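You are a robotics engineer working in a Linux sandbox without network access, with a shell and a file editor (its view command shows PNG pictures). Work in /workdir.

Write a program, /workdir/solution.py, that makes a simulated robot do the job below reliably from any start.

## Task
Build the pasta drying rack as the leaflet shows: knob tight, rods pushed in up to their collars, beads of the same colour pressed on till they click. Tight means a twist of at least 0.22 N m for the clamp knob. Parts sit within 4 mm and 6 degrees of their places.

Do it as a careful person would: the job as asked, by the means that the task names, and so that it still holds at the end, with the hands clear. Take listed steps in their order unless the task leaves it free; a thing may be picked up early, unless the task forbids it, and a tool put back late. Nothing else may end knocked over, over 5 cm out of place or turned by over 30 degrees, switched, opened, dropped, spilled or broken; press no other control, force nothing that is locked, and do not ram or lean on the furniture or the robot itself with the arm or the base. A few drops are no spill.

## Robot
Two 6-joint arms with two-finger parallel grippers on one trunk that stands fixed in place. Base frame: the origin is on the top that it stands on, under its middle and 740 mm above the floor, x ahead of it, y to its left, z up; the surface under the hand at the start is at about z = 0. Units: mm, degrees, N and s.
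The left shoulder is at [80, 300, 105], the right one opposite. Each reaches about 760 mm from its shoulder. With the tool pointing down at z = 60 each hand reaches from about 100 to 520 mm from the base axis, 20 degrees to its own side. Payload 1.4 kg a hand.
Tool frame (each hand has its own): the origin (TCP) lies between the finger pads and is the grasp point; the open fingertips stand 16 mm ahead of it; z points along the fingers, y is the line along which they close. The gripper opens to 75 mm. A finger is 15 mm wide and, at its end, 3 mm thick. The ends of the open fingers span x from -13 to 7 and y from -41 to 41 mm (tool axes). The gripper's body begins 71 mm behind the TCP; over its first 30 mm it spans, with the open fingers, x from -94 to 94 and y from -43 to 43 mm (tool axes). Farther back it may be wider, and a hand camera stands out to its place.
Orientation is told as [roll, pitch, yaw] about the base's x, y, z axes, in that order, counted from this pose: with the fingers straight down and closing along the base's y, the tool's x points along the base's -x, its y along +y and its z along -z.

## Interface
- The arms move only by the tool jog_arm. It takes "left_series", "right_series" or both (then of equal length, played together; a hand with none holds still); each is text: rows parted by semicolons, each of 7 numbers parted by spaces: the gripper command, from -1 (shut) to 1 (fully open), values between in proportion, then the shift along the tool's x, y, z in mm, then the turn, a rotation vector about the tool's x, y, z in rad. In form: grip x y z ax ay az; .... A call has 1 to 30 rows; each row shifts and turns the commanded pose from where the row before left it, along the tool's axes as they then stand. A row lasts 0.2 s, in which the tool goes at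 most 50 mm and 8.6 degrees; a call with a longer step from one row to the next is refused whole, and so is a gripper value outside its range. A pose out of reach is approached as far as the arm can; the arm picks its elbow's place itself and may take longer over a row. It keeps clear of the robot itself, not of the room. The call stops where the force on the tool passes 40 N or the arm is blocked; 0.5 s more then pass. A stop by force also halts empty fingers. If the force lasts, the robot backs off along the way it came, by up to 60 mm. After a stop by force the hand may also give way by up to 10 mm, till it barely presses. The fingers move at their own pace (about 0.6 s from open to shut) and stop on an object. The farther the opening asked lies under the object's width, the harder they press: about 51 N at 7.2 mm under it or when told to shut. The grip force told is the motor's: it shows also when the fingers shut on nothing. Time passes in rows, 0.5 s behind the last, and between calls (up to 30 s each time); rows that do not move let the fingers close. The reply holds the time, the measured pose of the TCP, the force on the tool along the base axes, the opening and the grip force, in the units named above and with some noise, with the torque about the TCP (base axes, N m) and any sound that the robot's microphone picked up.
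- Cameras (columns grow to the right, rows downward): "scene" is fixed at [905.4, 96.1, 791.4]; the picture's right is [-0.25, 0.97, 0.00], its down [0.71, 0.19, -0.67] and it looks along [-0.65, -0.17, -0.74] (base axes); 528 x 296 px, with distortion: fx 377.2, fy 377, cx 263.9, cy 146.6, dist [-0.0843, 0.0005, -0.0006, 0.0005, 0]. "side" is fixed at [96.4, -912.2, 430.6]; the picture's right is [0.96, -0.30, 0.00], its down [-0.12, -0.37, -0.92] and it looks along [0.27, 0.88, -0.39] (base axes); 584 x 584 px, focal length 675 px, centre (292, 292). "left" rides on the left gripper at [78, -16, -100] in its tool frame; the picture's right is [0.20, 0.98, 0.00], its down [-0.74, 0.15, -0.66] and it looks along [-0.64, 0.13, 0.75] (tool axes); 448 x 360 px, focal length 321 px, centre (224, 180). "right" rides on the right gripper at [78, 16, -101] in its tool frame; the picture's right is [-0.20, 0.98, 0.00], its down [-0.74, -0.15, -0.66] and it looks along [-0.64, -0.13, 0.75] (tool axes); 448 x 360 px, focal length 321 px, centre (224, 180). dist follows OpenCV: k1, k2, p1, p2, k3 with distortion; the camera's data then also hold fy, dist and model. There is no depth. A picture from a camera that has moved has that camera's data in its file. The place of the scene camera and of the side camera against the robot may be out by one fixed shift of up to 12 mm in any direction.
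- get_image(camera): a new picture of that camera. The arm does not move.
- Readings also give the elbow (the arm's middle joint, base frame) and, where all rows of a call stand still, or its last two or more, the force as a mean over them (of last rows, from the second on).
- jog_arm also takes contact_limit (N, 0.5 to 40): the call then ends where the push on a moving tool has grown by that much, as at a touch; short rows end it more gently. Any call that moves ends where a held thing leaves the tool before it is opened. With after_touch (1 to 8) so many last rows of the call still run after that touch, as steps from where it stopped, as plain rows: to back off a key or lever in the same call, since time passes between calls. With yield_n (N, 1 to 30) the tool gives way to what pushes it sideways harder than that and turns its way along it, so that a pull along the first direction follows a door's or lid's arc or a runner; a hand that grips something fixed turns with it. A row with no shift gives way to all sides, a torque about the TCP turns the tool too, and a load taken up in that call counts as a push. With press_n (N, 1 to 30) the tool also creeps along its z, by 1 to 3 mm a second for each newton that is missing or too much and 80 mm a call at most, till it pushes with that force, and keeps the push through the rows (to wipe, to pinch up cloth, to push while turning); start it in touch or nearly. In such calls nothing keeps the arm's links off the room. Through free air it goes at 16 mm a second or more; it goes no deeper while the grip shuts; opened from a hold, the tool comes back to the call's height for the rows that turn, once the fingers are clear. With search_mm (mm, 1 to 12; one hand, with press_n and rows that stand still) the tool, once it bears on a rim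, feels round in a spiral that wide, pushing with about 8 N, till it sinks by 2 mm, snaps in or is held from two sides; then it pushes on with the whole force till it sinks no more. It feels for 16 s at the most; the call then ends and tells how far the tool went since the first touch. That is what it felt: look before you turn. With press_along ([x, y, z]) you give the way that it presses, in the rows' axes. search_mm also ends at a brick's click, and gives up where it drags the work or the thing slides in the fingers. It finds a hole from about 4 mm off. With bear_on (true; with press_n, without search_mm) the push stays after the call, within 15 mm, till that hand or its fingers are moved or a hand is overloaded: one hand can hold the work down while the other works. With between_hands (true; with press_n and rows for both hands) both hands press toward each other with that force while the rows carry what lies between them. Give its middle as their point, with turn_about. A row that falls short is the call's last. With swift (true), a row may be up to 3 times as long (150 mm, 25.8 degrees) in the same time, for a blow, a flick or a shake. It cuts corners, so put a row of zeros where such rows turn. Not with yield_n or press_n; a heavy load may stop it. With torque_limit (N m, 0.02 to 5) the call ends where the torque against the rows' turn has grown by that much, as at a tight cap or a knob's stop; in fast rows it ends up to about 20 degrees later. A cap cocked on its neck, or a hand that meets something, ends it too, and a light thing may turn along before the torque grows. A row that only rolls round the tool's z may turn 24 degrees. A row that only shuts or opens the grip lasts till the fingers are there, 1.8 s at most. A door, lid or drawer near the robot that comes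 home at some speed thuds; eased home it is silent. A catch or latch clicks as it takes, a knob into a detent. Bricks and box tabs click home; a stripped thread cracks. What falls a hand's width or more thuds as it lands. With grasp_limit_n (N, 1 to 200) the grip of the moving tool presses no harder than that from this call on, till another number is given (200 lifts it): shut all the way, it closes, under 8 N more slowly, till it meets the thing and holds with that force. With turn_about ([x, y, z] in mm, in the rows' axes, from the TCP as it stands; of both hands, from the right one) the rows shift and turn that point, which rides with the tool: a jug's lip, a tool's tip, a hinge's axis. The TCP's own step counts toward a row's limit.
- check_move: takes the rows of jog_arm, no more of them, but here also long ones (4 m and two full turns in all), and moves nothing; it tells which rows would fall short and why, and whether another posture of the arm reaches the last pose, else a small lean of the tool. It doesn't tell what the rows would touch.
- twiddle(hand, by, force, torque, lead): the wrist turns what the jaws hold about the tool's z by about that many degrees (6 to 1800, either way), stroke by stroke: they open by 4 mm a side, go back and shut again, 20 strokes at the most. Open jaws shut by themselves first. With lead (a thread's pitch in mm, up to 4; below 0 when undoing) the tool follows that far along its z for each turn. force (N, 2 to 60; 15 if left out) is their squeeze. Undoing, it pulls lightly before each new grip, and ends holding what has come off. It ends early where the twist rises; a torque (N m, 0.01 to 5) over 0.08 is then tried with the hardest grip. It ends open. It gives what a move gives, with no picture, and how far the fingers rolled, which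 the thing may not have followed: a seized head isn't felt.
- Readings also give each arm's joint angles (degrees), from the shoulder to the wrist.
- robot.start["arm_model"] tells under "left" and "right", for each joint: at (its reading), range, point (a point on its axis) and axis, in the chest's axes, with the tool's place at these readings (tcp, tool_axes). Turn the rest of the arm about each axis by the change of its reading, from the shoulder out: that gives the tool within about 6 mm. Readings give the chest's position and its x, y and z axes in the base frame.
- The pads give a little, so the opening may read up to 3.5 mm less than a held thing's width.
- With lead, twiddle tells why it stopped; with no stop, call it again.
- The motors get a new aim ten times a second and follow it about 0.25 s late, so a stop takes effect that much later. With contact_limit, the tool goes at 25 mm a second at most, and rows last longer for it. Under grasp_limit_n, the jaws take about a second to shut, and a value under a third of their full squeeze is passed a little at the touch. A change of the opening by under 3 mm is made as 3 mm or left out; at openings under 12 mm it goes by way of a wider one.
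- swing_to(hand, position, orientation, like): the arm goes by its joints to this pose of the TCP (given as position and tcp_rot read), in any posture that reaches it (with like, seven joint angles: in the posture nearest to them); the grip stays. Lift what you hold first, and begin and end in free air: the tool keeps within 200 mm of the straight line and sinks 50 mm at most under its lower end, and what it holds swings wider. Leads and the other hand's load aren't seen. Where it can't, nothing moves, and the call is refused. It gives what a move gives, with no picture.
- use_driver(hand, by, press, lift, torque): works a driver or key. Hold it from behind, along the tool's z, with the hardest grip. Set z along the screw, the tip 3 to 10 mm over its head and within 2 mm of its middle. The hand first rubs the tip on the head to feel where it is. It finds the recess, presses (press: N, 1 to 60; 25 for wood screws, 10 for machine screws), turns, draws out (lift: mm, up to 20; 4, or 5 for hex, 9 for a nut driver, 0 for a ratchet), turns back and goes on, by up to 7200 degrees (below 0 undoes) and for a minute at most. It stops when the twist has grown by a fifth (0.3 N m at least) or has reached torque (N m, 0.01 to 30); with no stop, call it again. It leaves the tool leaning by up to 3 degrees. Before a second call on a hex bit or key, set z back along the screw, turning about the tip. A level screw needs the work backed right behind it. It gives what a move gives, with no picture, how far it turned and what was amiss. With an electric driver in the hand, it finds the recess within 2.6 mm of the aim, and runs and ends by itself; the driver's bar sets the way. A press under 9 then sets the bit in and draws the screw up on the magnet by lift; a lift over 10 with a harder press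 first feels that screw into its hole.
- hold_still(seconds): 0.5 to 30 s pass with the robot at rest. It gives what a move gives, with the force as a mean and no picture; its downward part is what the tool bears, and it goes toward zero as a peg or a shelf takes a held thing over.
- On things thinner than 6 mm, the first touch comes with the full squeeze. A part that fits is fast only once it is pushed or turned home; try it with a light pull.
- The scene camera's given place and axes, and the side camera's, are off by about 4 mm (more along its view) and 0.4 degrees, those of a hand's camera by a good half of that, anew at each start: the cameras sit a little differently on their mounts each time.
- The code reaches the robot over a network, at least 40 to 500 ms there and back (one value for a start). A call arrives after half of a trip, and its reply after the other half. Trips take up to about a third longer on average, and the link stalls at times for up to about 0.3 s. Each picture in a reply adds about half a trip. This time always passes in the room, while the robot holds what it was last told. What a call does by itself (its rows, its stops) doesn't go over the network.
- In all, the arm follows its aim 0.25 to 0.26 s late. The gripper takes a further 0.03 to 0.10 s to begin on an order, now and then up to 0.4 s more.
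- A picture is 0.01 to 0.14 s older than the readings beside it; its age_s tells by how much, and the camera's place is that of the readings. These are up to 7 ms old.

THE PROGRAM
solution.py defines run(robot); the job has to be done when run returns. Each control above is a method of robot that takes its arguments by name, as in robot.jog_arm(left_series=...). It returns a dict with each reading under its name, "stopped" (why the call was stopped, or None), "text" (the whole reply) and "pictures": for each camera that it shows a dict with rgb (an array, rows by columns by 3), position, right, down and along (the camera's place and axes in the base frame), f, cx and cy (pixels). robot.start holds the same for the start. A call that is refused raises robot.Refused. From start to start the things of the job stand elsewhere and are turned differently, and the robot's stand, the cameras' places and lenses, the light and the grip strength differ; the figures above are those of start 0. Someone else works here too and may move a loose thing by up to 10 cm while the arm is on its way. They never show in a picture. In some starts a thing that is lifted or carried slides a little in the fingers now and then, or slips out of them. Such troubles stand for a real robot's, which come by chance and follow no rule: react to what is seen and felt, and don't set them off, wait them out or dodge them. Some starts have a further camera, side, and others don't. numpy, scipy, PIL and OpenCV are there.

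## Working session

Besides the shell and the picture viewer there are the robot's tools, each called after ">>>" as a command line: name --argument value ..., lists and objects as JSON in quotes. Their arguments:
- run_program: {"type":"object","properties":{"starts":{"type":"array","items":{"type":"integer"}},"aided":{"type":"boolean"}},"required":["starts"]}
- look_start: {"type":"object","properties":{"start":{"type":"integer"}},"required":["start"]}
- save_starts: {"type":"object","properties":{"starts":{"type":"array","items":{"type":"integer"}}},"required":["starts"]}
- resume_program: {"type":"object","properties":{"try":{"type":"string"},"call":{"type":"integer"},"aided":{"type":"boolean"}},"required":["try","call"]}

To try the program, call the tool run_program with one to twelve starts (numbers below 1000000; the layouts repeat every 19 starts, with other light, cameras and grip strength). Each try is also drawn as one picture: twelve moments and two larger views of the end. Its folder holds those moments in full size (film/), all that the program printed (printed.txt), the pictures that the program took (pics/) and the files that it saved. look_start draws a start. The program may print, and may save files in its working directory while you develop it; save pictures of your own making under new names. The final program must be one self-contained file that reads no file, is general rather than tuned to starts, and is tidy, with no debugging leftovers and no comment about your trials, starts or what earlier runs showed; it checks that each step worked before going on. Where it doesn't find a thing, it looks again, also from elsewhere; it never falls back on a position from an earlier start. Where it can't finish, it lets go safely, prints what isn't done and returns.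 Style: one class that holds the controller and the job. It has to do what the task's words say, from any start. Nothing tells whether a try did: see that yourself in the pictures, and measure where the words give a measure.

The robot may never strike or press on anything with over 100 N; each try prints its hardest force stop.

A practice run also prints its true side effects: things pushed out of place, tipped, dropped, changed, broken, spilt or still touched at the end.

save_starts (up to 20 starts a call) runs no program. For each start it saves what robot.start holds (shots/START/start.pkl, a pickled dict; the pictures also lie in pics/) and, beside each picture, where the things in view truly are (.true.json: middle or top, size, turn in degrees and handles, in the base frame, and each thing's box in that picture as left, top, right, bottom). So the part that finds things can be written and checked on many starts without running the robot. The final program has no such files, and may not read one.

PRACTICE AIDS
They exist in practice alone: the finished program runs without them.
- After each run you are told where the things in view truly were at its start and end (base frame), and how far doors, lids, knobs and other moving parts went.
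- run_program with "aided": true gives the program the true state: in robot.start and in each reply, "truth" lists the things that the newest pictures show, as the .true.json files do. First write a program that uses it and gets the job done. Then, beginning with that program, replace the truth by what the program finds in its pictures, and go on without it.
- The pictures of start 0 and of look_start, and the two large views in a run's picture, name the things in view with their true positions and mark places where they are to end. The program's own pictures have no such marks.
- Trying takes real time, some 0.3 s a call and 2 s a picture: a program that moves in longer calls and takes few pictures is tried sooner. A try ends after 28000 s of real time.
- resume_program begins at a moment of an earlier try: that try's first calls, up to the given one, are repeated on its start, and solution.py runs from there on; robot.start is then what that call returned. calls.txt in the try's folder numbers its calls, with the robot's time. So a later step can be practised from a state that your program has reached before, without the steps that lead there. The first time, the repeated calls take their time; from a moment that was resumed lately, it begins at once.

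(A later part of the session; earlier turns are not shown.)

>>> run_program --starts '[139,0,2,5,7]' --aided true

```text
start 139: the program ran to its end; ended at 346 s after 91 calls; force stops 0; side effects: none; picture: runs/045_start139/film.png
truly, at the start (base frame, mm): pasta rack base middle [387.0, -1.0, 15.0], turned -93.0 degrees; pasta rack post middle [452.0, 331.0, 95.0], turned -86.0 degrees; pasta rack beam middle [385.0, 160.0, 29.0], turned -86.0 degrees; clamp disc middle [491.0, 264.0, 22.0], turned 158.0 degrees; red drying rod middle [369.0, -305.0, 29.0], turned -3.0 degrees; yellow drying rod middle [419.0, -308.0, 29.0], turned -3.0 degrees; green drying rod middle [469.0, -311.0, 29.0], turned -3.0 degrees; blue drying rod middle [319.0, -302.0, 29.0], turned -3.0 degrees; clamp knob middle [396.0, 239.0, 31.0], turned -30.0 degrees; red end bead middle [293.0, 244.0, 26.0], turned 164.0 degrees; yellow end bead middle [348.0, 248.0, 26.0], turned 164.0 degrees; green end bead middle [288.0, 318.0, 26.0], turned 164.0 degrees; blue end bead middle [342.0, 322.0, 26.0], turned 164.0 degrees; rod holder middle [393.0, -306.0, 15.0], turned -93.0 degrees; pasta rack parts holder middle [379.0, 240.0, 9.0], turned -86.0 degrees; pasta drying rack leaflet middle [617.0, -1.0, 133.0], turned -91.0 degrees
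truly, at the end (base frame, mm): pasta rack base middle [387.0, -1.0, 15.0], turned -93.0 degrees; pasta rack post middle [387.0, -1.0, 99.0], turned -93.0 degrees; pasta rack beam middle [385.0, 160.0, 29.0], turned -86.0 degrees; clamp disc middle [491.0, 264.0, 22.0], turned 158.0 degrees; red drying rod middle [369.0, -305.0, 29.0], turned -3.0 degrees; yellow drying rod middle [419.0, -308.0, 29.0], turned -3.0 degrees; green drying rod middle [469.0, -311.0, 29.0], turned -3.0 degrees; blue drying rod middle [319.0, -302.0, 29.0], turned -3.0 degrees; clamp knob middle [396.0, 239.0, 31.0], turned -30.0 degrees; red end bead middle [293.0, 244.0, 26.0], turned 164.0 degrees; yellow end bead middle [348.0, 248.0, 26.0], turned 164.0 degrees; green end bead middle [288.0, 318.0, 26.0], turned 164.0 degrees; blue end bead middle [342.0, 322.0, 26.0], turned 164.0 degrees; pasta rack parts holder middle [379.0, 240.0, 9.0], turned -86.0 degrees; pasta drying rack leaflet middle [617.0, -1.0, 133.0], turned -91.0 degrees; rod holder middle [393.0, -306.0, 15.0], turned -93.0 degrees
staged 387 post (30, 0, 22) 5 hand left
Trouble: the post slipped out of the fingers
Trouble: no hand can move the post
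Trouble: no hand can move the post
post True
calls 91 pics 33 cpu 531

start 0: the program ran to its end; ended at 398 s after 164 calls; force stops 0; side effects: none; picture: runs/045_start0/film.png
truly, at the start (base frame, mm): pasta rack base middle [394.0, -35.0, 15.0], turned 1.0 degrees; pasta rack post middle [475.0, 280.0, 95.0], turned -90.0 degrees; pasta rack beam middle [395.0, 115.0, 29.0], turned -90.0 degrees; clamp disc middle [420.0, 280.0, 22.0], turned -90.0 degrees; red drying rod middle [355.0, -346.0, 29.0], turned 5.0 degrees; yellow drying rod middle [405.0, -342.0, 29.0], turned 5.0 degrees; green drying rod middle [455.0, -337.0, 29.0], turned 5.0 degrees; blue drying rod middle [305.0, -351.0, 29.0], turned 5.0 degrees; clamp knob middle [484.0, 178.0, 31.0], turned 113.0 degrees; red end bead middle [310.0, 205.0, 26.0], turned 160.0 degrees; yellow end bead middle [365.0, 205.0, 26.0], turned 160.0 degrees; green end bead middle [310.0, 280.0, 26.0], turned 160.0 degrees; blue end bead middle [365.0, 280.0, 26.0], turned 160.0 degrees; rod holder middle [379.0, -344.0, 15.0], turned -85.0 degrees; pasta rack parts holder middle [395.0, 195.0, 9.0], turned -90.0 degrees; pasta drying rack leaflet middle [615.0, -40.0, 133.0], turned -90.0 degrees
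truly, at the end (base frame, mm): pasta rack base middle [365.0, -66.0, 15.0], turned -91.0 degrees; pasta rack post middle [365.0, -66.0, 99.0], turned 88.0 degrees; pasta rack beam middle [365.0, -66.0, 151.0], turned -91.0 degrees; clamp disc middle [420.0, 280.0, 22.0], turned -90.0 degrees; red drying rod middle [355.0, -346.0, 29.0], turned 5.0 degrees; yellow drying rod middle [405.0, -342.0, 29.0], turned 5.0 degrees; green drying rod middle [455.0, -337.0, 29.0], turned 5.0 degrees; blue drying rod middle [305.0, -351.0, 29.0], turned 5.0 degrees; clamp knob middle [484.0, 178.0, 31.0], turned 113.0 degrees; red end bead middle [310.0, 205.0, 26.0], turned 160.0 degrees; yellow end bead middle [365.0, 205.0, 26.0], turned 160.0 degrees; green end bead middle [310.0, 280.0, 26.0], turned 160.0 degrees; blue end bead middle [365.0, 280.0, 26.0], turned 160.0 degrees; rod holder middle [379.0, -344.0, 15.0], turned -85.0 degrees; pasta drying rack leaflet middle [615.0, -40.0, 133.0], turned -90.0 degrees; pasta rack parts holder middle [395.0, 195.0, 9.0], turned -90.0 degrees
post True
staged 306 beam (0, 85, 0) 12 hand left
Trouble: the beam slipped out of the fingers
beam True
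calls 164 pics 50 cpu 181

start 2: the program ran to its end; ended at 491 s after 121 calls; force stops 0; side effects: none; picture: runs/045_start2/film.png
truly, at the start (base frame, mm): pasta rack base middle [220.0, -96.0, 15.0], turned -91.0 degrees; pasta rack post middle [406.0, 244.0, 95.0], turned -91.0 degrees; pasta rack beam middle [322.0, 81.0, 29.0], turned -91.0 degrees; clamp disc middle [351.0, 245.0, 22.0], turned -91.0 degrees; red drying rod middle [297.0, -368.0, 29.0], turned 8.0 degrees; yellow drying rod middle [347.0, -361.0, 29.0], turned 8.0 degrees; green drying rod middle [396.0, -354.0, 29.0], turned 8.0 degrees; blue drying rod middle [248.0, -375.0, 29.0], turned 8.0 degrees; clamp knob middle [346.0, 151.0, 31.0], turned -2.0 degrees; red end bead middle [239.0, 173.0, 26.0], turned 158.0 degrees; yellow end bead middle [294.0, 171.0, 26.0], turned 158.0 degrees; green end bead middle [241.0, 248.0, 26.0], turned 158.0 degrees; blue end bead middle [296.0, 246.0, 26.0], turned 158.0 degrees; pasta rack parts holder middle [324.0, 161.0, 9.0], turned -91.0 degrees; rod holder middle [321.0, -365.0, 15.0], turned -82.0 degrees; pasta drying rack leaflet middle [561.0, -96.0, 133.0], turned -90.0 degrees
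truly, at the end (base frame, mm): pasta rack base middle [262.0, -71.0, 15.0], turned -92.0 degrees; pasta rack post middle [262.0, -71.0, 99.0], turned -92.0 degrees; pasta rack beam middle [272.0, -29.0, 44.0], turned -101.0 degrees; clamp disc middle [351.0, 245.0, 22.0], turned -91.0 degrees; red drying rod middle [297.0, -368.0, 29.0], turned 8.0 degrees; yellow drying rod middle [347.0, -361.0, 29.0], turned 8.0 degrees; green drying rod middle [396.0, -354.0, 29.0], turned 8.0 degrees; blue drying rod middle [248.0, -375.0, 29.0], turned 8.0 degrees; clamp knob middle [346.0, 151.0, 31.0], turned -2.0 degrees; red end bead middle [239.0, 173.0, 26.0], turned 158.0 degrees; yellow end bead middle [294.0, 171.0, 26.0], turned 158.0 degrees; green end bead middle [241.0, 248.0, 26.0], turned 158.0 degrees; blue end bead middle [296.0, 246.0, 26.0], turned 158.0 degrees; pasta rack parts holder middle [324.0, 161.0, 9.0], turned -91.0 degrees; rod holder middle [321.0, -365.0, 15.0], turned -82.0 degrees; pasta drying rack leaflet middle [561.0, -96.0, 133.0], turned -90.0 degrees
post True
staged 298 beam (0, 45, 10) 12 hand left
Trouble: the beam slipped out of the fingers
Trouble: no hand can move the beam
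Trouble: no hand can move the beam
Trouble: no hand can move the beam
Trouble: no hand can move the beam
Trouble: no hand can move the beam
Trouble: no hand can move the beam
Trouble: no hand can move the beam
Trouble: the beam is nowhere to be seen
Trouble: the beam is nowhere to be seen
beam False
calls 121 pics 42 cpu 570

start 5: the program ran to its end; ended at 357 s after 140 calls; force stops 0; side effects: none; picture: runs/045_start5/film.png
truly, at the start (base frame, mm): pasta rack base middle [312.0, -37.0, 15.0], turned -83.0 degrees; pasta rack post middle [413.0, 276.0, 95.0], turned -90.0 degrees; pasta rack beam middle [332.0, 112.0, 29.0], turned -90.0 degrees; clamp disc middle [358.0, 276.0, 22.0], turned -90.0 degrees; red drying rod middle [316.0, -284.0, 29.0], turned 2.0 degrees; yellow drying rod middle [366.0, -283.0, 29.0], turned 2.0 degrees; green drying rod middle [416.0, -281.0, 29.0], turned 2.0 degrees; blue drying rod middle [266.0, -286.0, 29.0], turned 2.0 degrees; clamp knob middle [349.0, 204.0, 31.0], turned -55.0 degrees; red end bead middle [248.0, 202.0, 26.0], turned 159.0 degrees; yellow end bead middle [303.0, 202.0, 26.0], turned 159.0 degrees; green end bead middle [248.0, 277.0, 26.0], turned 159.0 degrees; blue end bead middle [303.0, 277.0, 26.0], turned 159.0 degrees; rod holder middle [340.0, -284.0, 15.0], turned -88.0 degrees; pasta rack parts holder middle [332.0, 192.0, 9.0], turned -90.0 degrees; pasta drying rack leaflet middle [565.0, -40.0, 133.0], turned -90.0 degrees
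truly, at the end (base frame, mm): pasta rack base middle [311.0, -38.0, 15.0], turned -81.0 degrees; pasta rack post middle [311.0, -38.0, 99.0], turned -81.0 degrees; pasta rack beam middle [311.0, -38.0, 151.0], turned -79.0 degrees; clamp disc middle [358.0, 276.0, 22.0], turned -90.0 degrees; red drying rod middle [316.0, -284.0, 29.0], turned 2.0 degrees; yellow drying rod middle [366.0, -283.0, 29.0], turned 2.0 degrees; green drying rod middle [416.0, -281.0, 29.0], turned 2.0 degrees; blue drying rod middle [266.0, -286.0, 29.0], turned 2.0 degrees; clamp knob middle [349.0, 204.0, 31.0], turned -55.0 degrees; red end bead middle [248.0, 202.0, 26.0], turned 159.0 degrees; yellow end bead middle [303.0, 202.0, 26.0], turned 159.0 degrees; green end bead middle [248.0, 277.0, 26.0], turned 159.0 degrees; blue end bead middle [303.0, 277.0, 26.0], turned 159.0 degrees; pasta rack parts holder middle [332.0, 192.0, 9.0], turned -90.0 degrees; pasta drying rack leaflet middle [565.0, -40.0, 133.0], turned -90.0 degrees; rod holder middle [340.0, -284.0, 15.0], turned -88.0 degrees
post True
staged 305 beam (0, 130, 20) 12 hand right
Trouble: the beam slipped out of the fingers
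beam True
calls 140 pics 46 cpu 134

start 7: the program ran to its end; ended at 386 s after 96 calls; force stops 0; side effects: none; picture: runs/045_start7/film.png
truly, at the start (base frame, mm): pasta rack base middle [365.0, 19.0, 15.0], turned -96.0 degrees; pasta rack post middle [460.0, 330.0, 95.0], turned -89.0 degrees; pasta rack beam middle [384.0, 164.0, 29.0], turned -89.0 degrees; clamp disc middle [405.0, 329.0, 22.0], turned -89.0 degrees; red drying rod middle [373.0, -308.0, 29.0], turned -1.0 degrees; yellow drying rod middle [423.0, -308.0, 29.0], turned -1.0 degrees; green drying rod middle [473.0, -309.0, 29.0], turned -1.0 degrees; blue drying rod middle [323.0, -307.0, 29.0], turned -1.0 degrees; clamp knob middle [449.0, 236.0, 31.0], turned 77.0 degrees; red end bead middle [297.0, 252.0, 26.0], turned 161.0 degrees; yellow end bead middle [352.0, 253.0, 26.0], turned 161.0 degrees; green end bead middle [295.0, 327.0, 26.0], turned 161.0 degrees; blue end bead middle [350.0, 328.0, 26.0], turned 161.0 degrees; rod holder middle [398.0, -308.0, 15.0], turned -91.0 degrees; pasta rack parts holder middle [382.0, 244.0, 9.0], turned -89.0 degrees; pasta drying rack leaflet middle [615.0, 10.0, 133.0], turned -90.0 degrees
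truly, at the end (base frame, mm): pasta rack base middle [365.0, 19.0, 15.0], turned -96.0 degrees; pasta rack post middle [366.0, 19.0, 99.0], turned -97.0 degrees; pasta rack beam middle [406.0, 110.0, 24.0], turned -96.0 degrees; clamp disc middle [405.0, 329.0, 22.0], turned -89.0 degrees; red drying rod middle [373.0, -308.0, 29.0], turned -1.0 degrees; yellow drying rod middle [423.0, -308.0, 29.0], turned -1.0 degrees; green drying rod middle [473.0, -309.0, 29.0], turned -1.0 degrees; blue drying rod middle [323.0, -307.0, 29.0], turned -1.0 degrees; clamp knob middle [449.0, 236.0, 31.0], turned 77.0 degrees; red end bead middle [297.0, 252.0, 26.0], turned 161.0 degrees; yellow end bead middle [352.0, 253.0, 26.0], turned 161.0 degrees; green end bead middle [295.0, 327.0, 26.0], turned 161.0 degrees; blue end bead middle [350.0, 328.0, 26.0], turned 161.0 degrees; pasta rack parts holder middle [382.0, 244.0, 9.0], turned -89.0 degrees; rod holder middle [398.0, -308.0, 15.0], turned -91.0 degrees; pasta drying rack leaflet middle [619.0, 9.0, 133.0], turned -91.0 degrees
post True
staged 396 beam (60, 100, 0) 12 hand left
Trouble: the beam slipped out of the fingers
Trouble: no hand can move the beam
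Trouble: no hand can move the beam
Trouble: the beam is nowhere to be seen
Trouble: the beam is nowhere to be seen
Trouble: the beam is nowhere to be seen
Trouble: the beam is nowhere to be seen
Trouble: the beam is nowhere to be seen
Trouble: the beam is nowhere to be seen
Trouble: the beam is nowhere to be seen
beam False
calls 96 pics 34 cpu 480
```

```bash
cd /workdir; grep -n -E "find beam|TRUTH|LAY|FAIL|STEP" runs/045_start2/log.txt | tail -42 | cut -c1-260; echo; grep -n -E "find beam|TRUTH|LAY|FAIL|STEP" runs/045_start7/log.txt | tail -42 | cut -c1-260; ls runs/045_start2/pics | tail -5; ls runs/045_start7/pics | tail -12
```

```text
103:=== STEP fit_post t50 cpu45 11:12:36
147:      TRUTH post [220 -96  99] y-91 t0 e[-2  0 -1] | disc [351 245  22] y-91 t0 e[-4  0  0] | knob [346 151  31] y-2 t0 e[-4  0  0] | yellow bead [294 171  26] y159 t90 e[-2  1  0] | green bead [241 248  26] y159 t90 e[-4 -1  0] | blue bead [296 246  26] y
148:=== STEP fit_beam t116 cpu50 11:13:25
187:!!! FAIL the beam slipped out of the fingers
189:      TRUTH base [262 -71  15] y-92 t0 e[-1  0  1] | post [262 -71  99] y-92 t0 e[-1  0 -1] | beam [272 -29  44] y-101 t0 e[-11   6 177] | disc [351 245  22] y-91 t0 e[-4 -1  0] | knob [346 151  31] y-2 t0 e[-4 -1  0] | yellow bead [294 171  26] y158 t90 e
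196:   find beam True 138.6s [(0.55, [269, -31, 48], -10, 0), (0.55, [269, -31, 48], -10, 0), (0.55, [269, -33, 48], -13, 0), (0.55, [267, -29, 48], -6, 0)]
201:   find beam True 17.4s [(0.61, [282, 0, 15], 174, 90), (0.61, [270, -30, 48], -12, 0), (0.61, [269, -31, 48], -11, 0), (0.61, [269, -32, 48], -11, 0)]
202:   LAY ANEW beam
203:!!! FAIL no hand can move the beam
205:      TRUTH disc [351 245  22] y-91 t0 e[-4 -1  0] | knob [346 151  31] y-2 t0 e[-4 -1  0] | green bead [241 248  26] y158 t90 e[-4 -2  0]
208:   LAY ANEW beam
209:!!! FAIL no hand can move the beam
211:      TRUTH disc [351 245  22] y-91 t0 e[-4 -1  0] | knob [346 151  31] y-2 t0 e[-4 -1  0] | green bead [241 248  26] y158 t90 e[-4 -2  0]
217:   find beam True 107.7s [(0.55, [270, -25, 48], -6, 0), (0.55, [270, -31, 48], -6, 0), (0.55, [270, -31, 48], -12, 0), (0.55, [270, -31, 48], -12, 0)]
222:   find beam True 11.5s [(0.58, [271, -24, 48], -6, 0), (0.58, [271, -30, 48], -12, 0), (0.58, [270, -31, 48], -10, 0), (0.58, [269, -31, 48], -10, 0)]
223:   LAY ANEW beam
224:!!! FAIL no hand can move the beam
226:      TRUTH disc [351 245  22] y-91 t0 e[-4 -1  0] | knob [346 151  31] y-2 t0 e[-4 -1  0] | green bead [241 248  26] y158 t90 e[-4 -2  0]
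232:   find beam True 78.5s [(0.54, [270, -30, 48], -6, 0), (0.54, [270, -30, 48], -6, 0), (0.54, [270, -30, 48], -12, 0), (0.54, [270, -30, 48], -12, 0)]
237:   find beam True 17.7s [(0.62, [270, -37, 48], -12, 0), (0.62, [269, -31, 48], -10, 0), (0.62, [269, -31, 48], -11, 0), (0.61, [270, -31, 43], -11, 0)]
238:   LAY ANEW beam
239:!!! FAIL no hand can move the beam
241:      TRUTH disc [351 245  22] y-91 t0 e[-4 -1  0] | knob [346 151  31] y-2 t0 e[-4 -1  0] | green bead [241 248  26] y158 t90 e[-4 -2  0]
247:   find beam True 100.7s [(0.68, [270, -30, 43], -10, 0), (0.68, [270, -30, 43], -10, 0), (0.68, [270, -30, 43], -10, 0), (0.68, [270, -30, 43], -10, 0)]
252:   find beam True 16.5s [(0.63, [271, -30, 43], -10, 0), (0.63, [271, -30, 43], -10, 0), (0.63, [271, -30, 43], -10, 0), (0.63, [271, -30, 43], -10, 0)]
253:   LAY ANEW beam
254:!!! FAIL no hand can move the beam
256:      TRUTH disc [351 245  22] y-91 t0 e[-4 -1  0] | knob [346 151  31] y-2 t0 e[-4 -1  0] | green bead [241 248  26] y158 t90 e[-4 -2  0]
262:   find beam True 78.5s [(0.54, [270, -31, 48], -6, 0), (0.54, [270, -37, 48], -12, 0), (0.54, [269, -32, 48], -11, 0), (0.54, [269, -32, 48], -11, 0)]
267:   find beam True 8.4s [(0.63, [270, -31, 48], -10, 0), (0.63, [270, -31, 48], -10, 0), (0.63, [269, -31, 48], -10, 0), (0.62, [270, -31, 48], -12, 0)]
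268:   LAY ANEW beam
269:!!! FAIL no hand can move the beam
271:      TRUTH disc [351 245  22] y-91 t0 e[-4 -1  0] | knob [346 151  31] y-2 t0 e[-4 -1  0] | green bead [241 248  26] y158 t90 e[-4 -2  0]
277:   find beam True 73.0s [(0.55, [270, -30, 43], -11, 0), (0.55, [270, -30, 43], -11, 0), (0.55, [270, -31, 48], -12, 0), (0.55, [270, -31, 48], -12, 0)]
282:   find beam True 12.5s [(0.59, [270, -31, 48], -10, 0), (0.58, [270, -25, 48], -6, 0), (0.58, [270, -27, 48], -5, 0), (0.58, [270, -31, 48], -12, 0)]
283:   LAY ANEW beam
284:!!! FAIL no hand can move the beam
286:      TRUTH disc [351 245  22] y-91 t0 e[-4 -1  0] | knob [346 151  31] y-2 t0 e[-4 -1  0] | green bead [241 248  26] y158 t90 e[-4 -2  0]
289:!!! FAIL the beam is nowhere to be seen
291:      TRUTH disc [351 245  22] y-91 t0 e[-4 -1  0] | knob [346 151  31] y-2 t0 e[-4 -1  0] | green bead [241 248  26] y158 t90 e[-4 -2  0]
294:!!! FAIL the beam is nowhere to be seen
296:      TRUTH disc [351 245  22] y-91 t0 e[-4 -1  0] | knob [346 151  31] y-2 t0 e[-4 -1  0] | green bead [241 248  26] y158 t90 e[-4 -2  0]

1:=== STEP survey t0 cpu1 11:10:23
70:   find beam True 24.8s [(0.8, [382, 164, 29], 6, 0), (0.8, [382, 164, 29], 1, 0), (0.8, [382, 164, 29], 1, 0), (0.8, [382, 164, 29], 1, 0)]
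101:      TRUTH base [365  19  15] y-96 t0 e[ 0 -1  2] | post [460 330  95] y-89 t0 e[ 1  1 -1] | beam [384 164  29] y-89 t0 e[ 0 -1  0] | disc [405 329  22] y-89 t0 e[ 0 -1  0] | red rod [ 373 -308   29] y-1 t90 e[1 1 0] | yellow rod [ 423 -308   29] y-1 t90 
102:=== STEP fit_post t56 cpu44 11:12:23
146:      TRUTH post [366  19  99] y-97 t0 e[ 0  0 -1]
147:=== STEP fit_beam t126 cpu47 11:13:11
167:!!! FAIL the beam slipped out of the fingers
169:      TRUTH beam [406 110  24] y-96 t25 e[ 16  11 190]
174:   find beam False 110.2s [(0.39, [398, 109, 32], -6, 10), (0.36, [399, 113, 32], -7, 10), (0.36, [399, 113, 32], -7, 10), (0.36, [397, 114, 32], -7, 10)]
177:   find beam False 148.3s [(0.35, [391, 118, 48], -7, 10), (0.35, [391, 118, 48], -7, 10), (0.35, [391, 118, 48], -7, 10), (0.34, [390, 120, 48], -6, 10)]
180:   find beam False 103.7s [(0.34, [588, -126, 32], -38, 10), (0.3, [408, 108, 18], -6, 0), (0.3, [408, 106, 18], -4, 0), (0.29, [420, 23, 45], 82, 90)]
183:   find beam False 81.2s [(0.32, [377, 120, 48], -6, 10), (0.31, [409, 106, 18], -4, 0), (0.31, [372, 120, 48], -6, 10), (0.29, [408, 108, 18], 0, 0)]
187:   find beam True 96.1s [(0.6, [408, 108, 18], -6, 0), (0.55, [413, 108, 18], -5, 0), (0.55, [413, 108, 18], -5, 0), (0.52, [416, 107, 18], -5, 0)]
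192:   find beam True 22.6s [(0.61, [408, 108, 18], -6, 0), (0.6, [414, 108, 18], -6, 0), (0.59, [406, 107, 18], -5, 0), (0.57, [407, 108, 18], -5, 0)]
193:   LAY ANEW beam
194:!!! FAIL no hand can move the beam
196:      TRUTH beam [406 110  24] y-96 t25 e[ 2 -2 -6]
199:   LAY ANEW beam
200:!!! FAIL no hand can move the beam
202:      TRUTH beam [406 110  24] y-96 t25 e[ 2 -2 -6]
207:   find beam False 79.5s [(0.32, [408, 120, 15], 174, 90), (0.32, [407, 120, 15], 173, 90), (0.32, [407, 120, 15], 173, 90), (0.32, [407, 120, 15], 173, 90)]
208:!!! FAIL the beam is nowhere to be seen
210:      TRUTH beam [406 110  24] y-96 t25 e[ 2 -2 -6]
213:!!! FAIL the beam is nowhere to be seen
215:      TRUTH beam [406 110  24] y-96 t25 e[ 2 -2 -6]
218:!!! FAIL the beam is nowhere to be seen
220:      TRUTH beam [406 110  24] y-96 t25 e[ 2 -2 -6]
223:!!! FAIL the beam is nowhere to be seen
225:      TRUTH beam [406 110  24] y-96 t25 e[ 2 -2 -6]
228:!!! FAIL the beam is nowhere to be seen
230:      TRUTH beam [406 110  24] y-96 t25 e[ 2 -2 -6]
233:!!! FAIL the beam is nowhere to be seen
235:      TRUTH beam [406 110  24] y-96 t25 e[ 2 -2 -6]
238:!!! FAIL the beam is nowhere to be seen
240:      TRUTH beam [406 110  24] y-96 t25 e[ 2 -2 -6]
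137_right.png
141_right.json
141_right.png
144_right.json
144_right.png
096_left.json
096_left.png
099_left.json
099_left.png
102_left.json
102_left.png
105_left.json
105_left.png
108_left.json
108_left.png
113_left.json
113_left.png
```

View /workdir/runs/045_start2/film.png

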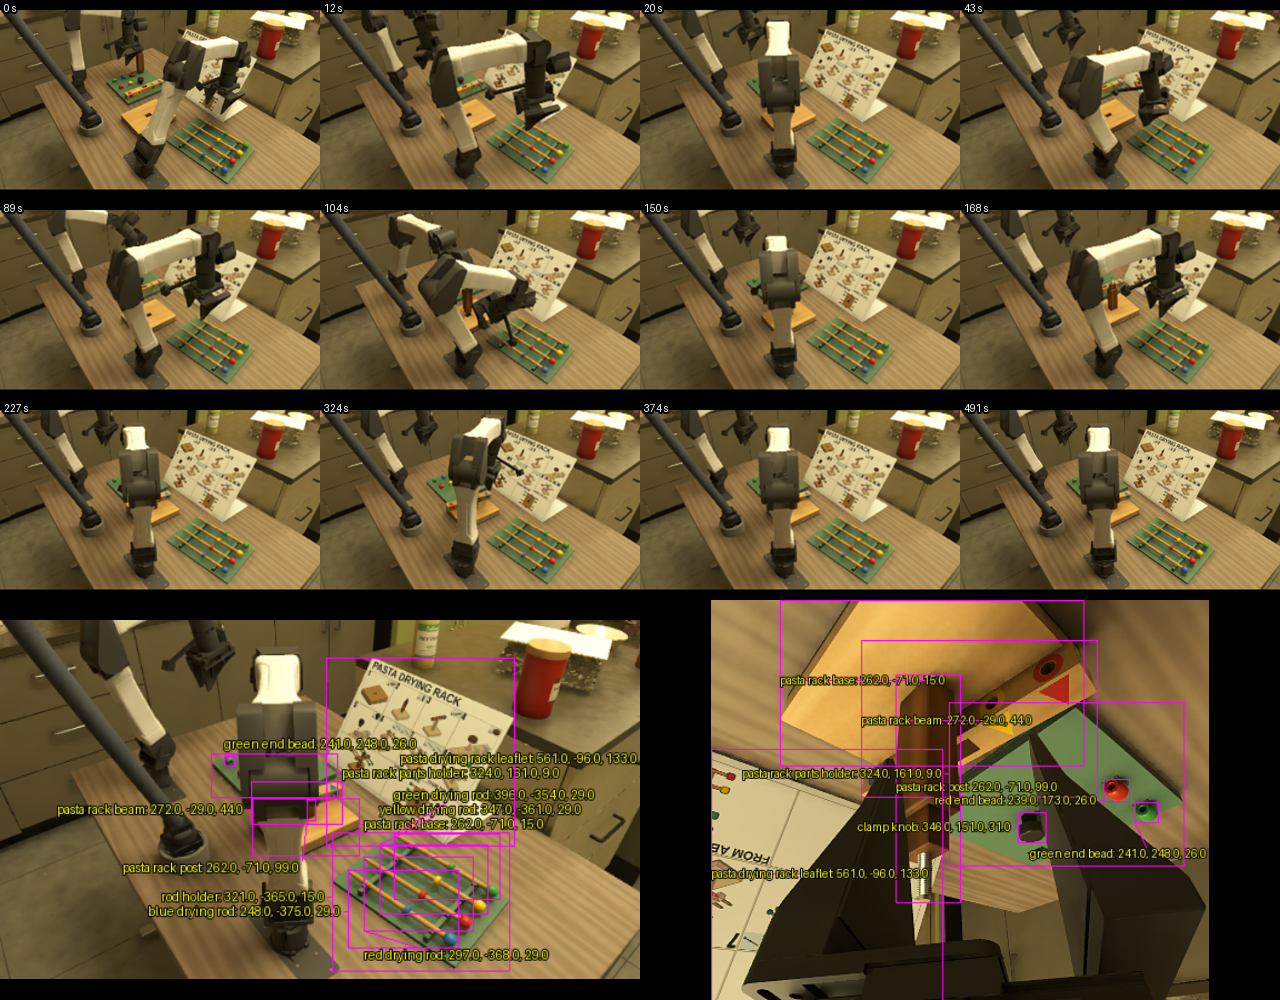

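View /workdir/runs/045_start7/film.png

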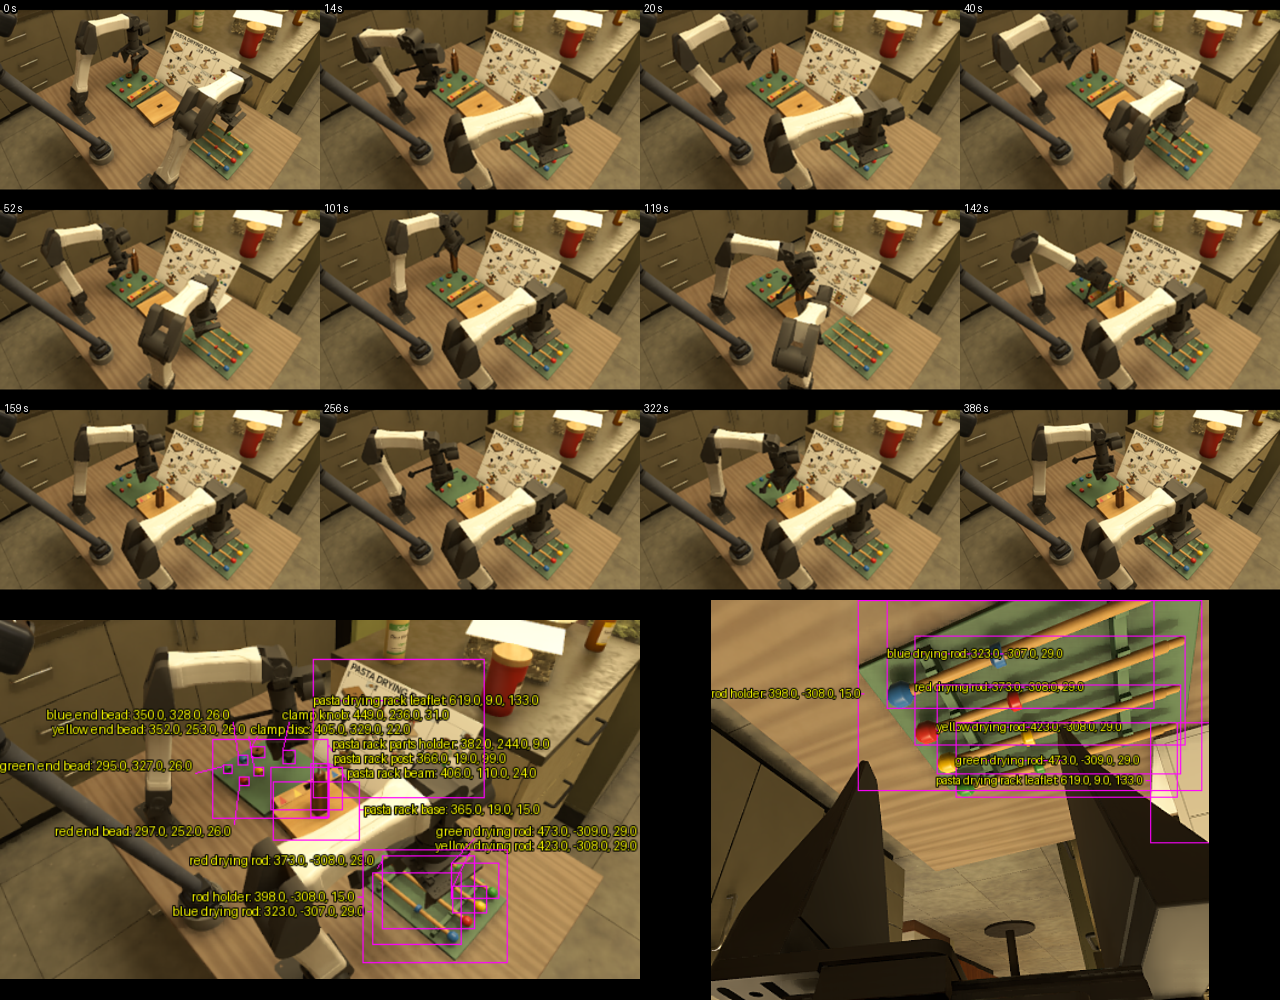

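```bash
cd /workdir && cat src/e_see.py
```

```text
# ---------------------------------------------------------------- the controller and the job

MODEL_DOUBT, STRAY = doubt(0.2, 0.15), doubt(2, 0.5)
LEAST_MATCH, LEAST_WORTH = 0.45, 0.45
SURPRISE = 25.0
MOST_TROUBLE, GOOD_RACK, EASIEST_RACK = 40.0, 20.0, 10.0
FREE_FORCE, DRAG_FORCE, TIGHT = 5.0, 4.0, 0.46
STANDS = ("tray", "holder")
REGIONS = {"base": ((300, 0), 220), "tray": ((320, 230), 160), "holder": ((320, -300), 160), "leaflet": ((450, 0), 160)}


class RackBuilder:
    """Keeps one joint estimate of the arms' errors, the cameras and the parts, and builds the rack with it."""

    def __init__(self, robot):
        self.robot, self.random, self.swerve, self.guard = robot, np.random.default_rng(0), 0, SELF_GUARDS[0]
        self.spread, self.things, self.arms, self.fitted = np.zeros((0, 0)), {}, {}, set()
        for hand in HANDS:
            self.arms[hand] = new_arm(robot.start["arm_model"][hand], np.array(robot.start["chest position"]))
            self.arms[hand].slot = self.add_unknowns(np.diag(JOINT_DOUBTS.ravel() ** 2))
            self.arms[hand].shift_slot = self.add_unknowns(np.eye(3) * 40 ** 2)
        self.read(robot.start)
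        for hand, arm in self.arms.items():
            self.expect(hand, None, arm.reading, doubt(3, 50))
            arm.command = arm.reading
            arm.mount = inv(arm.reading) @ new_view(robot.start["pictures"][hand]).T
            self.add_thing(hand + " camera", new_shape())
            self.put(hand + " camera", hand, arm.mount, doubt(2.5, 0.25))
            self.add_thing(hand + " fingers", finger_outline())
            self.put(hand + " fingers", hand, np.eye(4), doubt(0.15, 0.1))
        self.add_thing("scene camera", new_shape())
        self.put("scene camera", None, new_view(robot.start["pictures"]["scene"]).T, doubt(9, 0.45))
        self.add_thing("mast", tube_shape((30, 0, 0), (-20, 0, 400), 45))
        self.put("mast", None, np.eye(4), doubt(0, 0))
        self.add_thing("tray", tray_shape(), 9)
        self.add_thing("holder", holder_shape(), 9)
        self.add_thing("leaflet", leaflet_shape(), 10, roughness=15)
        self.add_thing("base", base_shape(), 9)
        self.add_thing("post", post_shape(), 6)
        self.add_thing("beam", beam_shape(), 6)
        self.add_thing("disc", disc_shape())
        self.add_thing("knob", knob_shape())
        for colour in HOLES:
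            self.add_thing(colour + " rod", rod_shape(colour))
            self.add_thing(colour + " bead", bead_shape(colour))

    # ------------------------------------------------------------ the estimate

    def add_unknowns(self, spread):
        first = len(self.spread)
        self.spread = block_diag(self.spread, spread)
        return slice(first, len(self.spread))

    def add_thing(self, name, shape, step=4, roughness=1.0):
        """A search for the thing tries places a step apart; its freedom tells how it may move unnoticed."""
        self.things[name] = SimpleNamespace(shape=shape, step=step, roughness=roughness, parent=None, local=None,
                                            lost=False, misses=0, freedom=np.zeros((6, 6)),
                                            slot=self.add_unknowns(np.zeros((6, 6))))

    def known(self, name):
        thing = self.things[name]
        if thing.local is None or thing.lost:
            return False
        return thing.parent not in self.things or self.known(thing.parent)

    def put(self, name, parent, local, spread):
        """Starts a thing's estimate anew, as a pose on its parent (a hand, another thing or the table)."""
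        thing = self.things[name]
        thing.parent, thing.local, thing.lost = parent, local, False
        self.spread[thing.slot] = self.spread[:, thing.slot] = 0
        self.spread[thing.slot, thing.slot] = spread

    def put_lying(self, name, T, shift, turn, give=(0.3, 0.1)):
        """Starts the estimate of a thing that lies loose, with doubts about its place and its turn."""
        self.put(name, None, T, level_doubt(T, (shift, shift, give[0]), (give[1], give[1], turn)))
        self.things[name].freedom = level_doubt(T, (30, 30, 0.3), (0.1, 0.1, 12)) * (name not in STANDS)

    def loosen(self, name, spread):
        slot = self.things[name].slot
        self.spread[slot, slot] += spread

    def place(self, name):
        """Where a hand's tool or a thing truly is."""
        if name is None:
            return np.eye(4)
        if name in self.arms:
            return self.arms[name].true
        return self.place(self.things[name].parent) @ self.things[name].local

    def motions(self, name):
        """How a hand or thing moves in the base frame with each of the unknowns."""
        slopes = np.zeros((6, len(self.spread)))
        if name in self.arms:
            slopes[:, self.arms[name].slot] = self.arms[name].slopes
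            slopes[:3, self.arms[name].shift_slot] = np.eye(3)
        elif name is not None:
            slopes = self.motions(self.things[name].parent)
            slopes[:, self.things[name].slot] += adjoint(self.place(name))
        return slopes

    def slopes_between(self, frame, name):
        """How a thing moves against a frame with each of the unknowns, along its own axes."""
        return adjoint(inv(self.place(name))) @ (self.motions(name) - self.motions(frame))

    def spread_between(self, frame, name):
        slopes = self.slopes_between(frame, name)
        return slopes @ self.spread @ slopes.T

    def refresh(self, hand):
        arm = self.arms[hand]
        factors = error_factors(arm, arm.q)
        T, points, axes, _ = chain(arm, arm.q + (arm.errors * factors).sum(0))
        twists = np.radians(np.c_[np.cross(points + arm.shift, axes), axes].T)
        arm.true = shifted(T, arm.shift)
        arm.slopes = (twists[:, None] * factors).reshape(6, -1)

    def learn(self, slopes, information, pull):
        """One Kalman step; pull is the measured difference times its information."""
        shared = self.spread @ slopes.T
        gain = shared @ np.linalg.inv(np.eye(6) + information @ slopes @ shared)
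        change = gain @ pull
        self.spread = self.spread - gain @ information @ shared.T
        self.spread = (self.spread + self.spread.T) / 2
        for thing in self.things.values():
            if thing.local is not None:
                thing.local = nudge(thing.local, change[thing.slot])
        for hand, arm in self.arms.items():
            arm.errors = arm.errors + change[arm.slot].reshape(arm.errors.shape)
            arm.shift = arm.shift + change[arm.shift_slot]
            self.refresh(hand)

    def expect(self, name, frame, local, spread):
        """Takes it as measured that a thing lies at a pose in a frame."""
        information = np.linalg.inv(spread)
        miss = offset(self.place(name), self.place(frame) @ local)
        self.learn(self.slopes_between(frame, name), information, information @ miss)

    def attach(self, name, parent):
        """From now on the thing moves with this parent."""
        thing, change = self.things[name], np.eye(len(self.spread))
        change[thing.slot] = self.slopes_between(parent, name)
        thing.parent, thing.local = parent, inv(self.place(parent)) @ self.place(name)
        self.spread = change @ self.spread @ change.T

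    def note_posture(self, hand, reading, near):
        """Takes in a new reading of the tool; joints that have turned sit anew in their backlash."""
        arm = self.arms[hand]
        q = solve_joints(arm, reading, near)
        q = near if q is None else q
        turn = q - arm.q
        arm.play = np.clip(arm.play + turn / 0.15, -1, 1)
        kept = np.ones(len(self.spread))
        kept[arm.slot][-6:] = np.exp(-np.abs(turn) / 3)
        arm.errors[-1] *= kept[arm.slot][-6:]
        self.spread *= np.outer(kept, kept)
        self.spread[arm.slot, arm.slot] += np.diag((1 - kept[arm.slot] ** 2) * JOINT_DOUBTS.ravel() ** 2)
        arm.q, arm.reading = q, reading
        self.refresh(hand)

    def read(self, reply):
        for hand, arm in self.arms.items():
            self.note_posture(hand, tool_reading(reply, hand), np.array(reply[hand + "_joint angles"])[arm.joints])
            arm.gap, arm.force = reply[hand + "_finger_gap"], np.array(reply[hand + "_force"])
        return reply

    # ------------------------------------------------------------ seeing

    def picture(self, hand):
        view = new_view(self.robot.get_image(camera=hand)["pictures"][hand])
        arm, other = self.arms[hand], OTHER[hand]
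        view.camera, view.hand, view.reading, view.q = hand + " camera", hand, view.T @ inv(arm.mount), arm.q
        view.fingers, view.bodies = hand_shape(round(arm.gap), False), self.bodies(other, self.arms[other].q)
        return self.recall(view)

    def recall(self, view):
        """Sets the estimate to the posture in which a view was taken."""
        if view.hand:
            self.note_posture(view.hand, view.reading, view.q)
        view.T = self.place(view.camera)
        return view

    def holdings(self):
        return {arm.held: hand for hand, arm in self.arms.items() if arm.held}

    def body(self, name):
        return self.things[name].shape, self.place(name)

    def solids(self, but=()):
        """The things' shapes and poses. A lost one still counts if it stood on another."""
        return [self.body(name) for name, thing in self.things.items()
                if name not in but and (self.known(name) or thing.parent) and thing.shape.solids]

    def blockers(self, view, name):
        """All that may hide a thing in a view."""
        if not self.things[name].shape.solids:
            return [(*body, 0.7) for body in self.solids()]
        own = [(view.fingers, view.T @ inv(self.things[view.camera].local))] if view.hand else []
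        return [(*body, 0.7) for body in self.solids([name]) + view.bodies + own]

    def track(self, view, name, guess=None, least=LEAST_MATCH, reach=12):
        """Fits a thing near its expected pose. Tells whether it is there, or None if the view doesn't show it."""
        thing, expected, spread = self.things[name], self.place(name), self.spread_between(view.camera, name)
        blockers = self.blockers(view, name)
        starts = [expected] if guess is None else [guess, expected]
        edges = outline(view, thing.shape, starts[0], blockers)
        if len(edges.points) < 20 or np.ptp(edges.pixels, axis=0).max() < 14:
            return None
        slopes = edge_slopes(view, expected, edges)
        blur = np.sqrt(((slopes @ spread) * slopes).sum(1).mean())
        room = 4 * spread + doubt(0.8, 0.6)
        if blur > 2.5 and guess is None:
            steps = self.random.multivariate_normal(np.zeros(6), spread * min(1, 8 / blur) ** 2, 5)
            starts += [nudge(starts[0], step) for step in steps]
        fit = best_fit(view, thing.shape, starts, expected, room, blockers, int(np.clip(3 + 2 * blur, 4, reach)))
        if fit and fit.match < 0.65 and name in SEATS:
            wider = STRAY + thing.freedom * bool(thing.parent)
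            starts = [nudge(expected, step) for step in self.random.multivariate_normal(np.zeros(6), wider, 40)]
            moved = best_fit(view, thing.shape, starts, expected, room + wider, blockers, 9)
            if moved and moved.match > max(fit.match + 0.15, 0.6) and moved.count > 0.6 * fit.count:
                fit, room = moved, room + wider
        if fit is None or fit.match < least:
            return False
        step = offset(expected, fit.T)
        noise = thing.roughness ** 2 * MODEL_DOUBT + sight_doubt(view, fit) + doubt(*0.1 * size_of(step))
        if surprise(step, spread + noise) > SURPRISE:
            if surprise(step, spread + noise + thing.freedom) < SURPRISE:
                self.loosen(name, thing.freedom)
            else:
                noise = noise + np.outer(step, step)
        soften = np.linalg.inv(np.eye(6) + fit.information @ noise)
        pull = (fit.information + np.linalg.inv(room)) @ step
        self.learn(self.slopes_between(view.camera, name), soften @ fit.information, soften @ pull)
        view.T, thing.lost = self.place(view.camera), False
        return True

    def ground(self, point, but=None):
        """The heights on which a thing at a point of the base frame may rest: two where it is near an edge."""
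        levels = []
        for name, top in (("base", BASE_TOP), ("tray", TRAY_TOP), ("holder", HOLDER_TOP)):
            if name != but and self.known(name):
                beyond = (np.abs(apply(inv(self.place(name)), point)) - self.things[name].shape.high)[:2].max()
                if beyond < -10:
                    return [top]
                levels += [top] * int(beyond < 10)
        return levels + [0.0]

    def crowded(self, name, T):
        """Whether a part at T would reach into another one."""
        others = [self.body(other) for other in SEATS if other != name and self.known(other)]
        return name in SEATS and any(gap_between((self.things[name].shape, T), body, 0) < -3 for body in others)

    def judge(self, views, name, T, give):
        """How well the views show a thing that lies about at T, and its fit in each of them."""
        fits, shape, votes = [], self.things[name].shape, 0
        turn = 800 / np.linalg.norm(np.ptp(apply(T, shape.cloud)[:, :2], axis=0))
        for view in views:
            sway = adjoint(inv(T)) @ view.sway
            spread = sway @ self.spread @ sway.T + level_doubt(T, (6, 6, give[0]), (give[1], give[1], turn))
            blockers = self.blockers(view, name)
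            fits.append(fit_edges(view, shape, T, T, spread, blockers, 9))
            votes += bore_vote(view, shape, fits[-1].T, blockers) if fits[-1] else 0
        shown = [fit for fit in fits if fit]
        if not shown:
            return 0, fits
        match = np.average([fit.match for fit in shown], weights=[fit.count for fit in shown])
        share = min(sum(fit.edges.share for fit in shown), 1)
        colours = np.concatenate([fit.colours for fit in shown])
        worth = (match + 0.2 * np.clip(votes, -1, 0)) * min(share / 0.3, 1) * share ** 0.15
        worth *= 1 - 0.5 * (1 - colours).sum() / (len(colours) + 3)
        return worth * (0.7 if self.crowded(name, T) else 1), fits

    def guess_places(self, views, name, rest, centre, reach, levels, count):
        """The likeliest poses of a thing that lies in one way, on one of the levels, within reach of a centre."""
        shape, guesses = self.things[name].shape, []
        for view, level in product(views, [level for level in levels if rest.level in (None, level)]):
            poses = [flat(0, 0, level, turn) @ rest.T for turn in rest.turns]
            for score, T in search_places(view, shape, poses, centre, reach, self.things[name].step):
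                if score > 0.08 and (len(levels) == 1 or level in self.ground(apply(T, shape.centre), name)):
                    guesses.append((score, T))
        guesses = [T for _, T in sorted(guesses, key=lambda guess: -guess[0])[:count]]
        return guesses + [turned(T, spin(Z, turn), apply(T, shape.centre)) for T in guesses[:2] for turn in rest.twins]

    def find(self, views, name, centre, reach, levels=(0,), rests=None):
        """Searches views for a thing that lies in its usual way or in one of the given ones."""
        rests, guesses, verdicts = rests or rests_of(name)[:1], [], []
        for view in views:
            view.sway = self.motions(self.recall(view).camera)
        for rest in rests:
            count = 8 if rest is rests[0] else 4
            guesses += [(T, rest) for T in self.guess_places(views, name, rest, centre, reach, levels, count)]
        for count in (20, 6, 0):
            verdicts += [(*self.judge(views, name, T, rest.give), T, rest) for T, rest in guesses]
            verdicts.sort(key=lambda entry: (LEAST_WORTH + 0.015 * entry[3].give[0] - entry[0])
                          * sum(fit.count for fit in entry[1] if fit))
            guesses = [(slid(T, max(filter(None, fits), key=lambda fit: fit.match * fit.count).T), rest)
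                       for worth, fits, T, rest in verdicts[:count] if worth]
        if not verdicts or verdicts[0][0] < LEAST_WORTH:
            return False
        _, fits, T, rest = verdicts[0]
        sightings = [(view, inv(view.T) @ fit.T, fit.match * fit.count) for view, fit in zip(views, fits) if fit]
        self.put_lying(name, T, 30, 12, rest.give)
        for view, local, _ in sorted(sightings, key=lambda sighting: -sighting[2]):
            self.track(self.recall(view), name, view.T @ local, reach=4)
        return True

    def behold(self, hand):
        """Takes a picture and improves the estimate by the near stands that it shows."""
        view = self.picture(hand)
        for name in filter(self.known, STANDS):
            if np.linalg.norm((self.place(name) - view.T)[:3, 3]) < 430:
                self.track(view, name)
        return view

    def look(self, hand, *names):
        """Takes a picture, follows the named things and those in the hands in it, and tells which it saw."""
        view = self.behold(hand)
        seen = {name: self.known(name) and self.track(view, name) for name in dict.fromkeys([*names, *self.holdings()])}
        for name in set(filter(seen.get, seen)) - self.fitted - {self.arms[OTHER[hand]].held}:
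            if bore_vote(view, *self.body(name), self.blockers(view, name)) < -0.8:
                self.turn_about(name)
        return seen

    def turn_about(self, name):
        """A part has its bore at the other end than was thought."""
        thing = self.things[name]
        thing.local, thing.lost = thing.local @ flat(0, 0, 0, 180), True
        if name in self.holdings():
            self.take_in_hand(self.holdings()[name], name)
        need(False, f"the {name} is the other way round")
```

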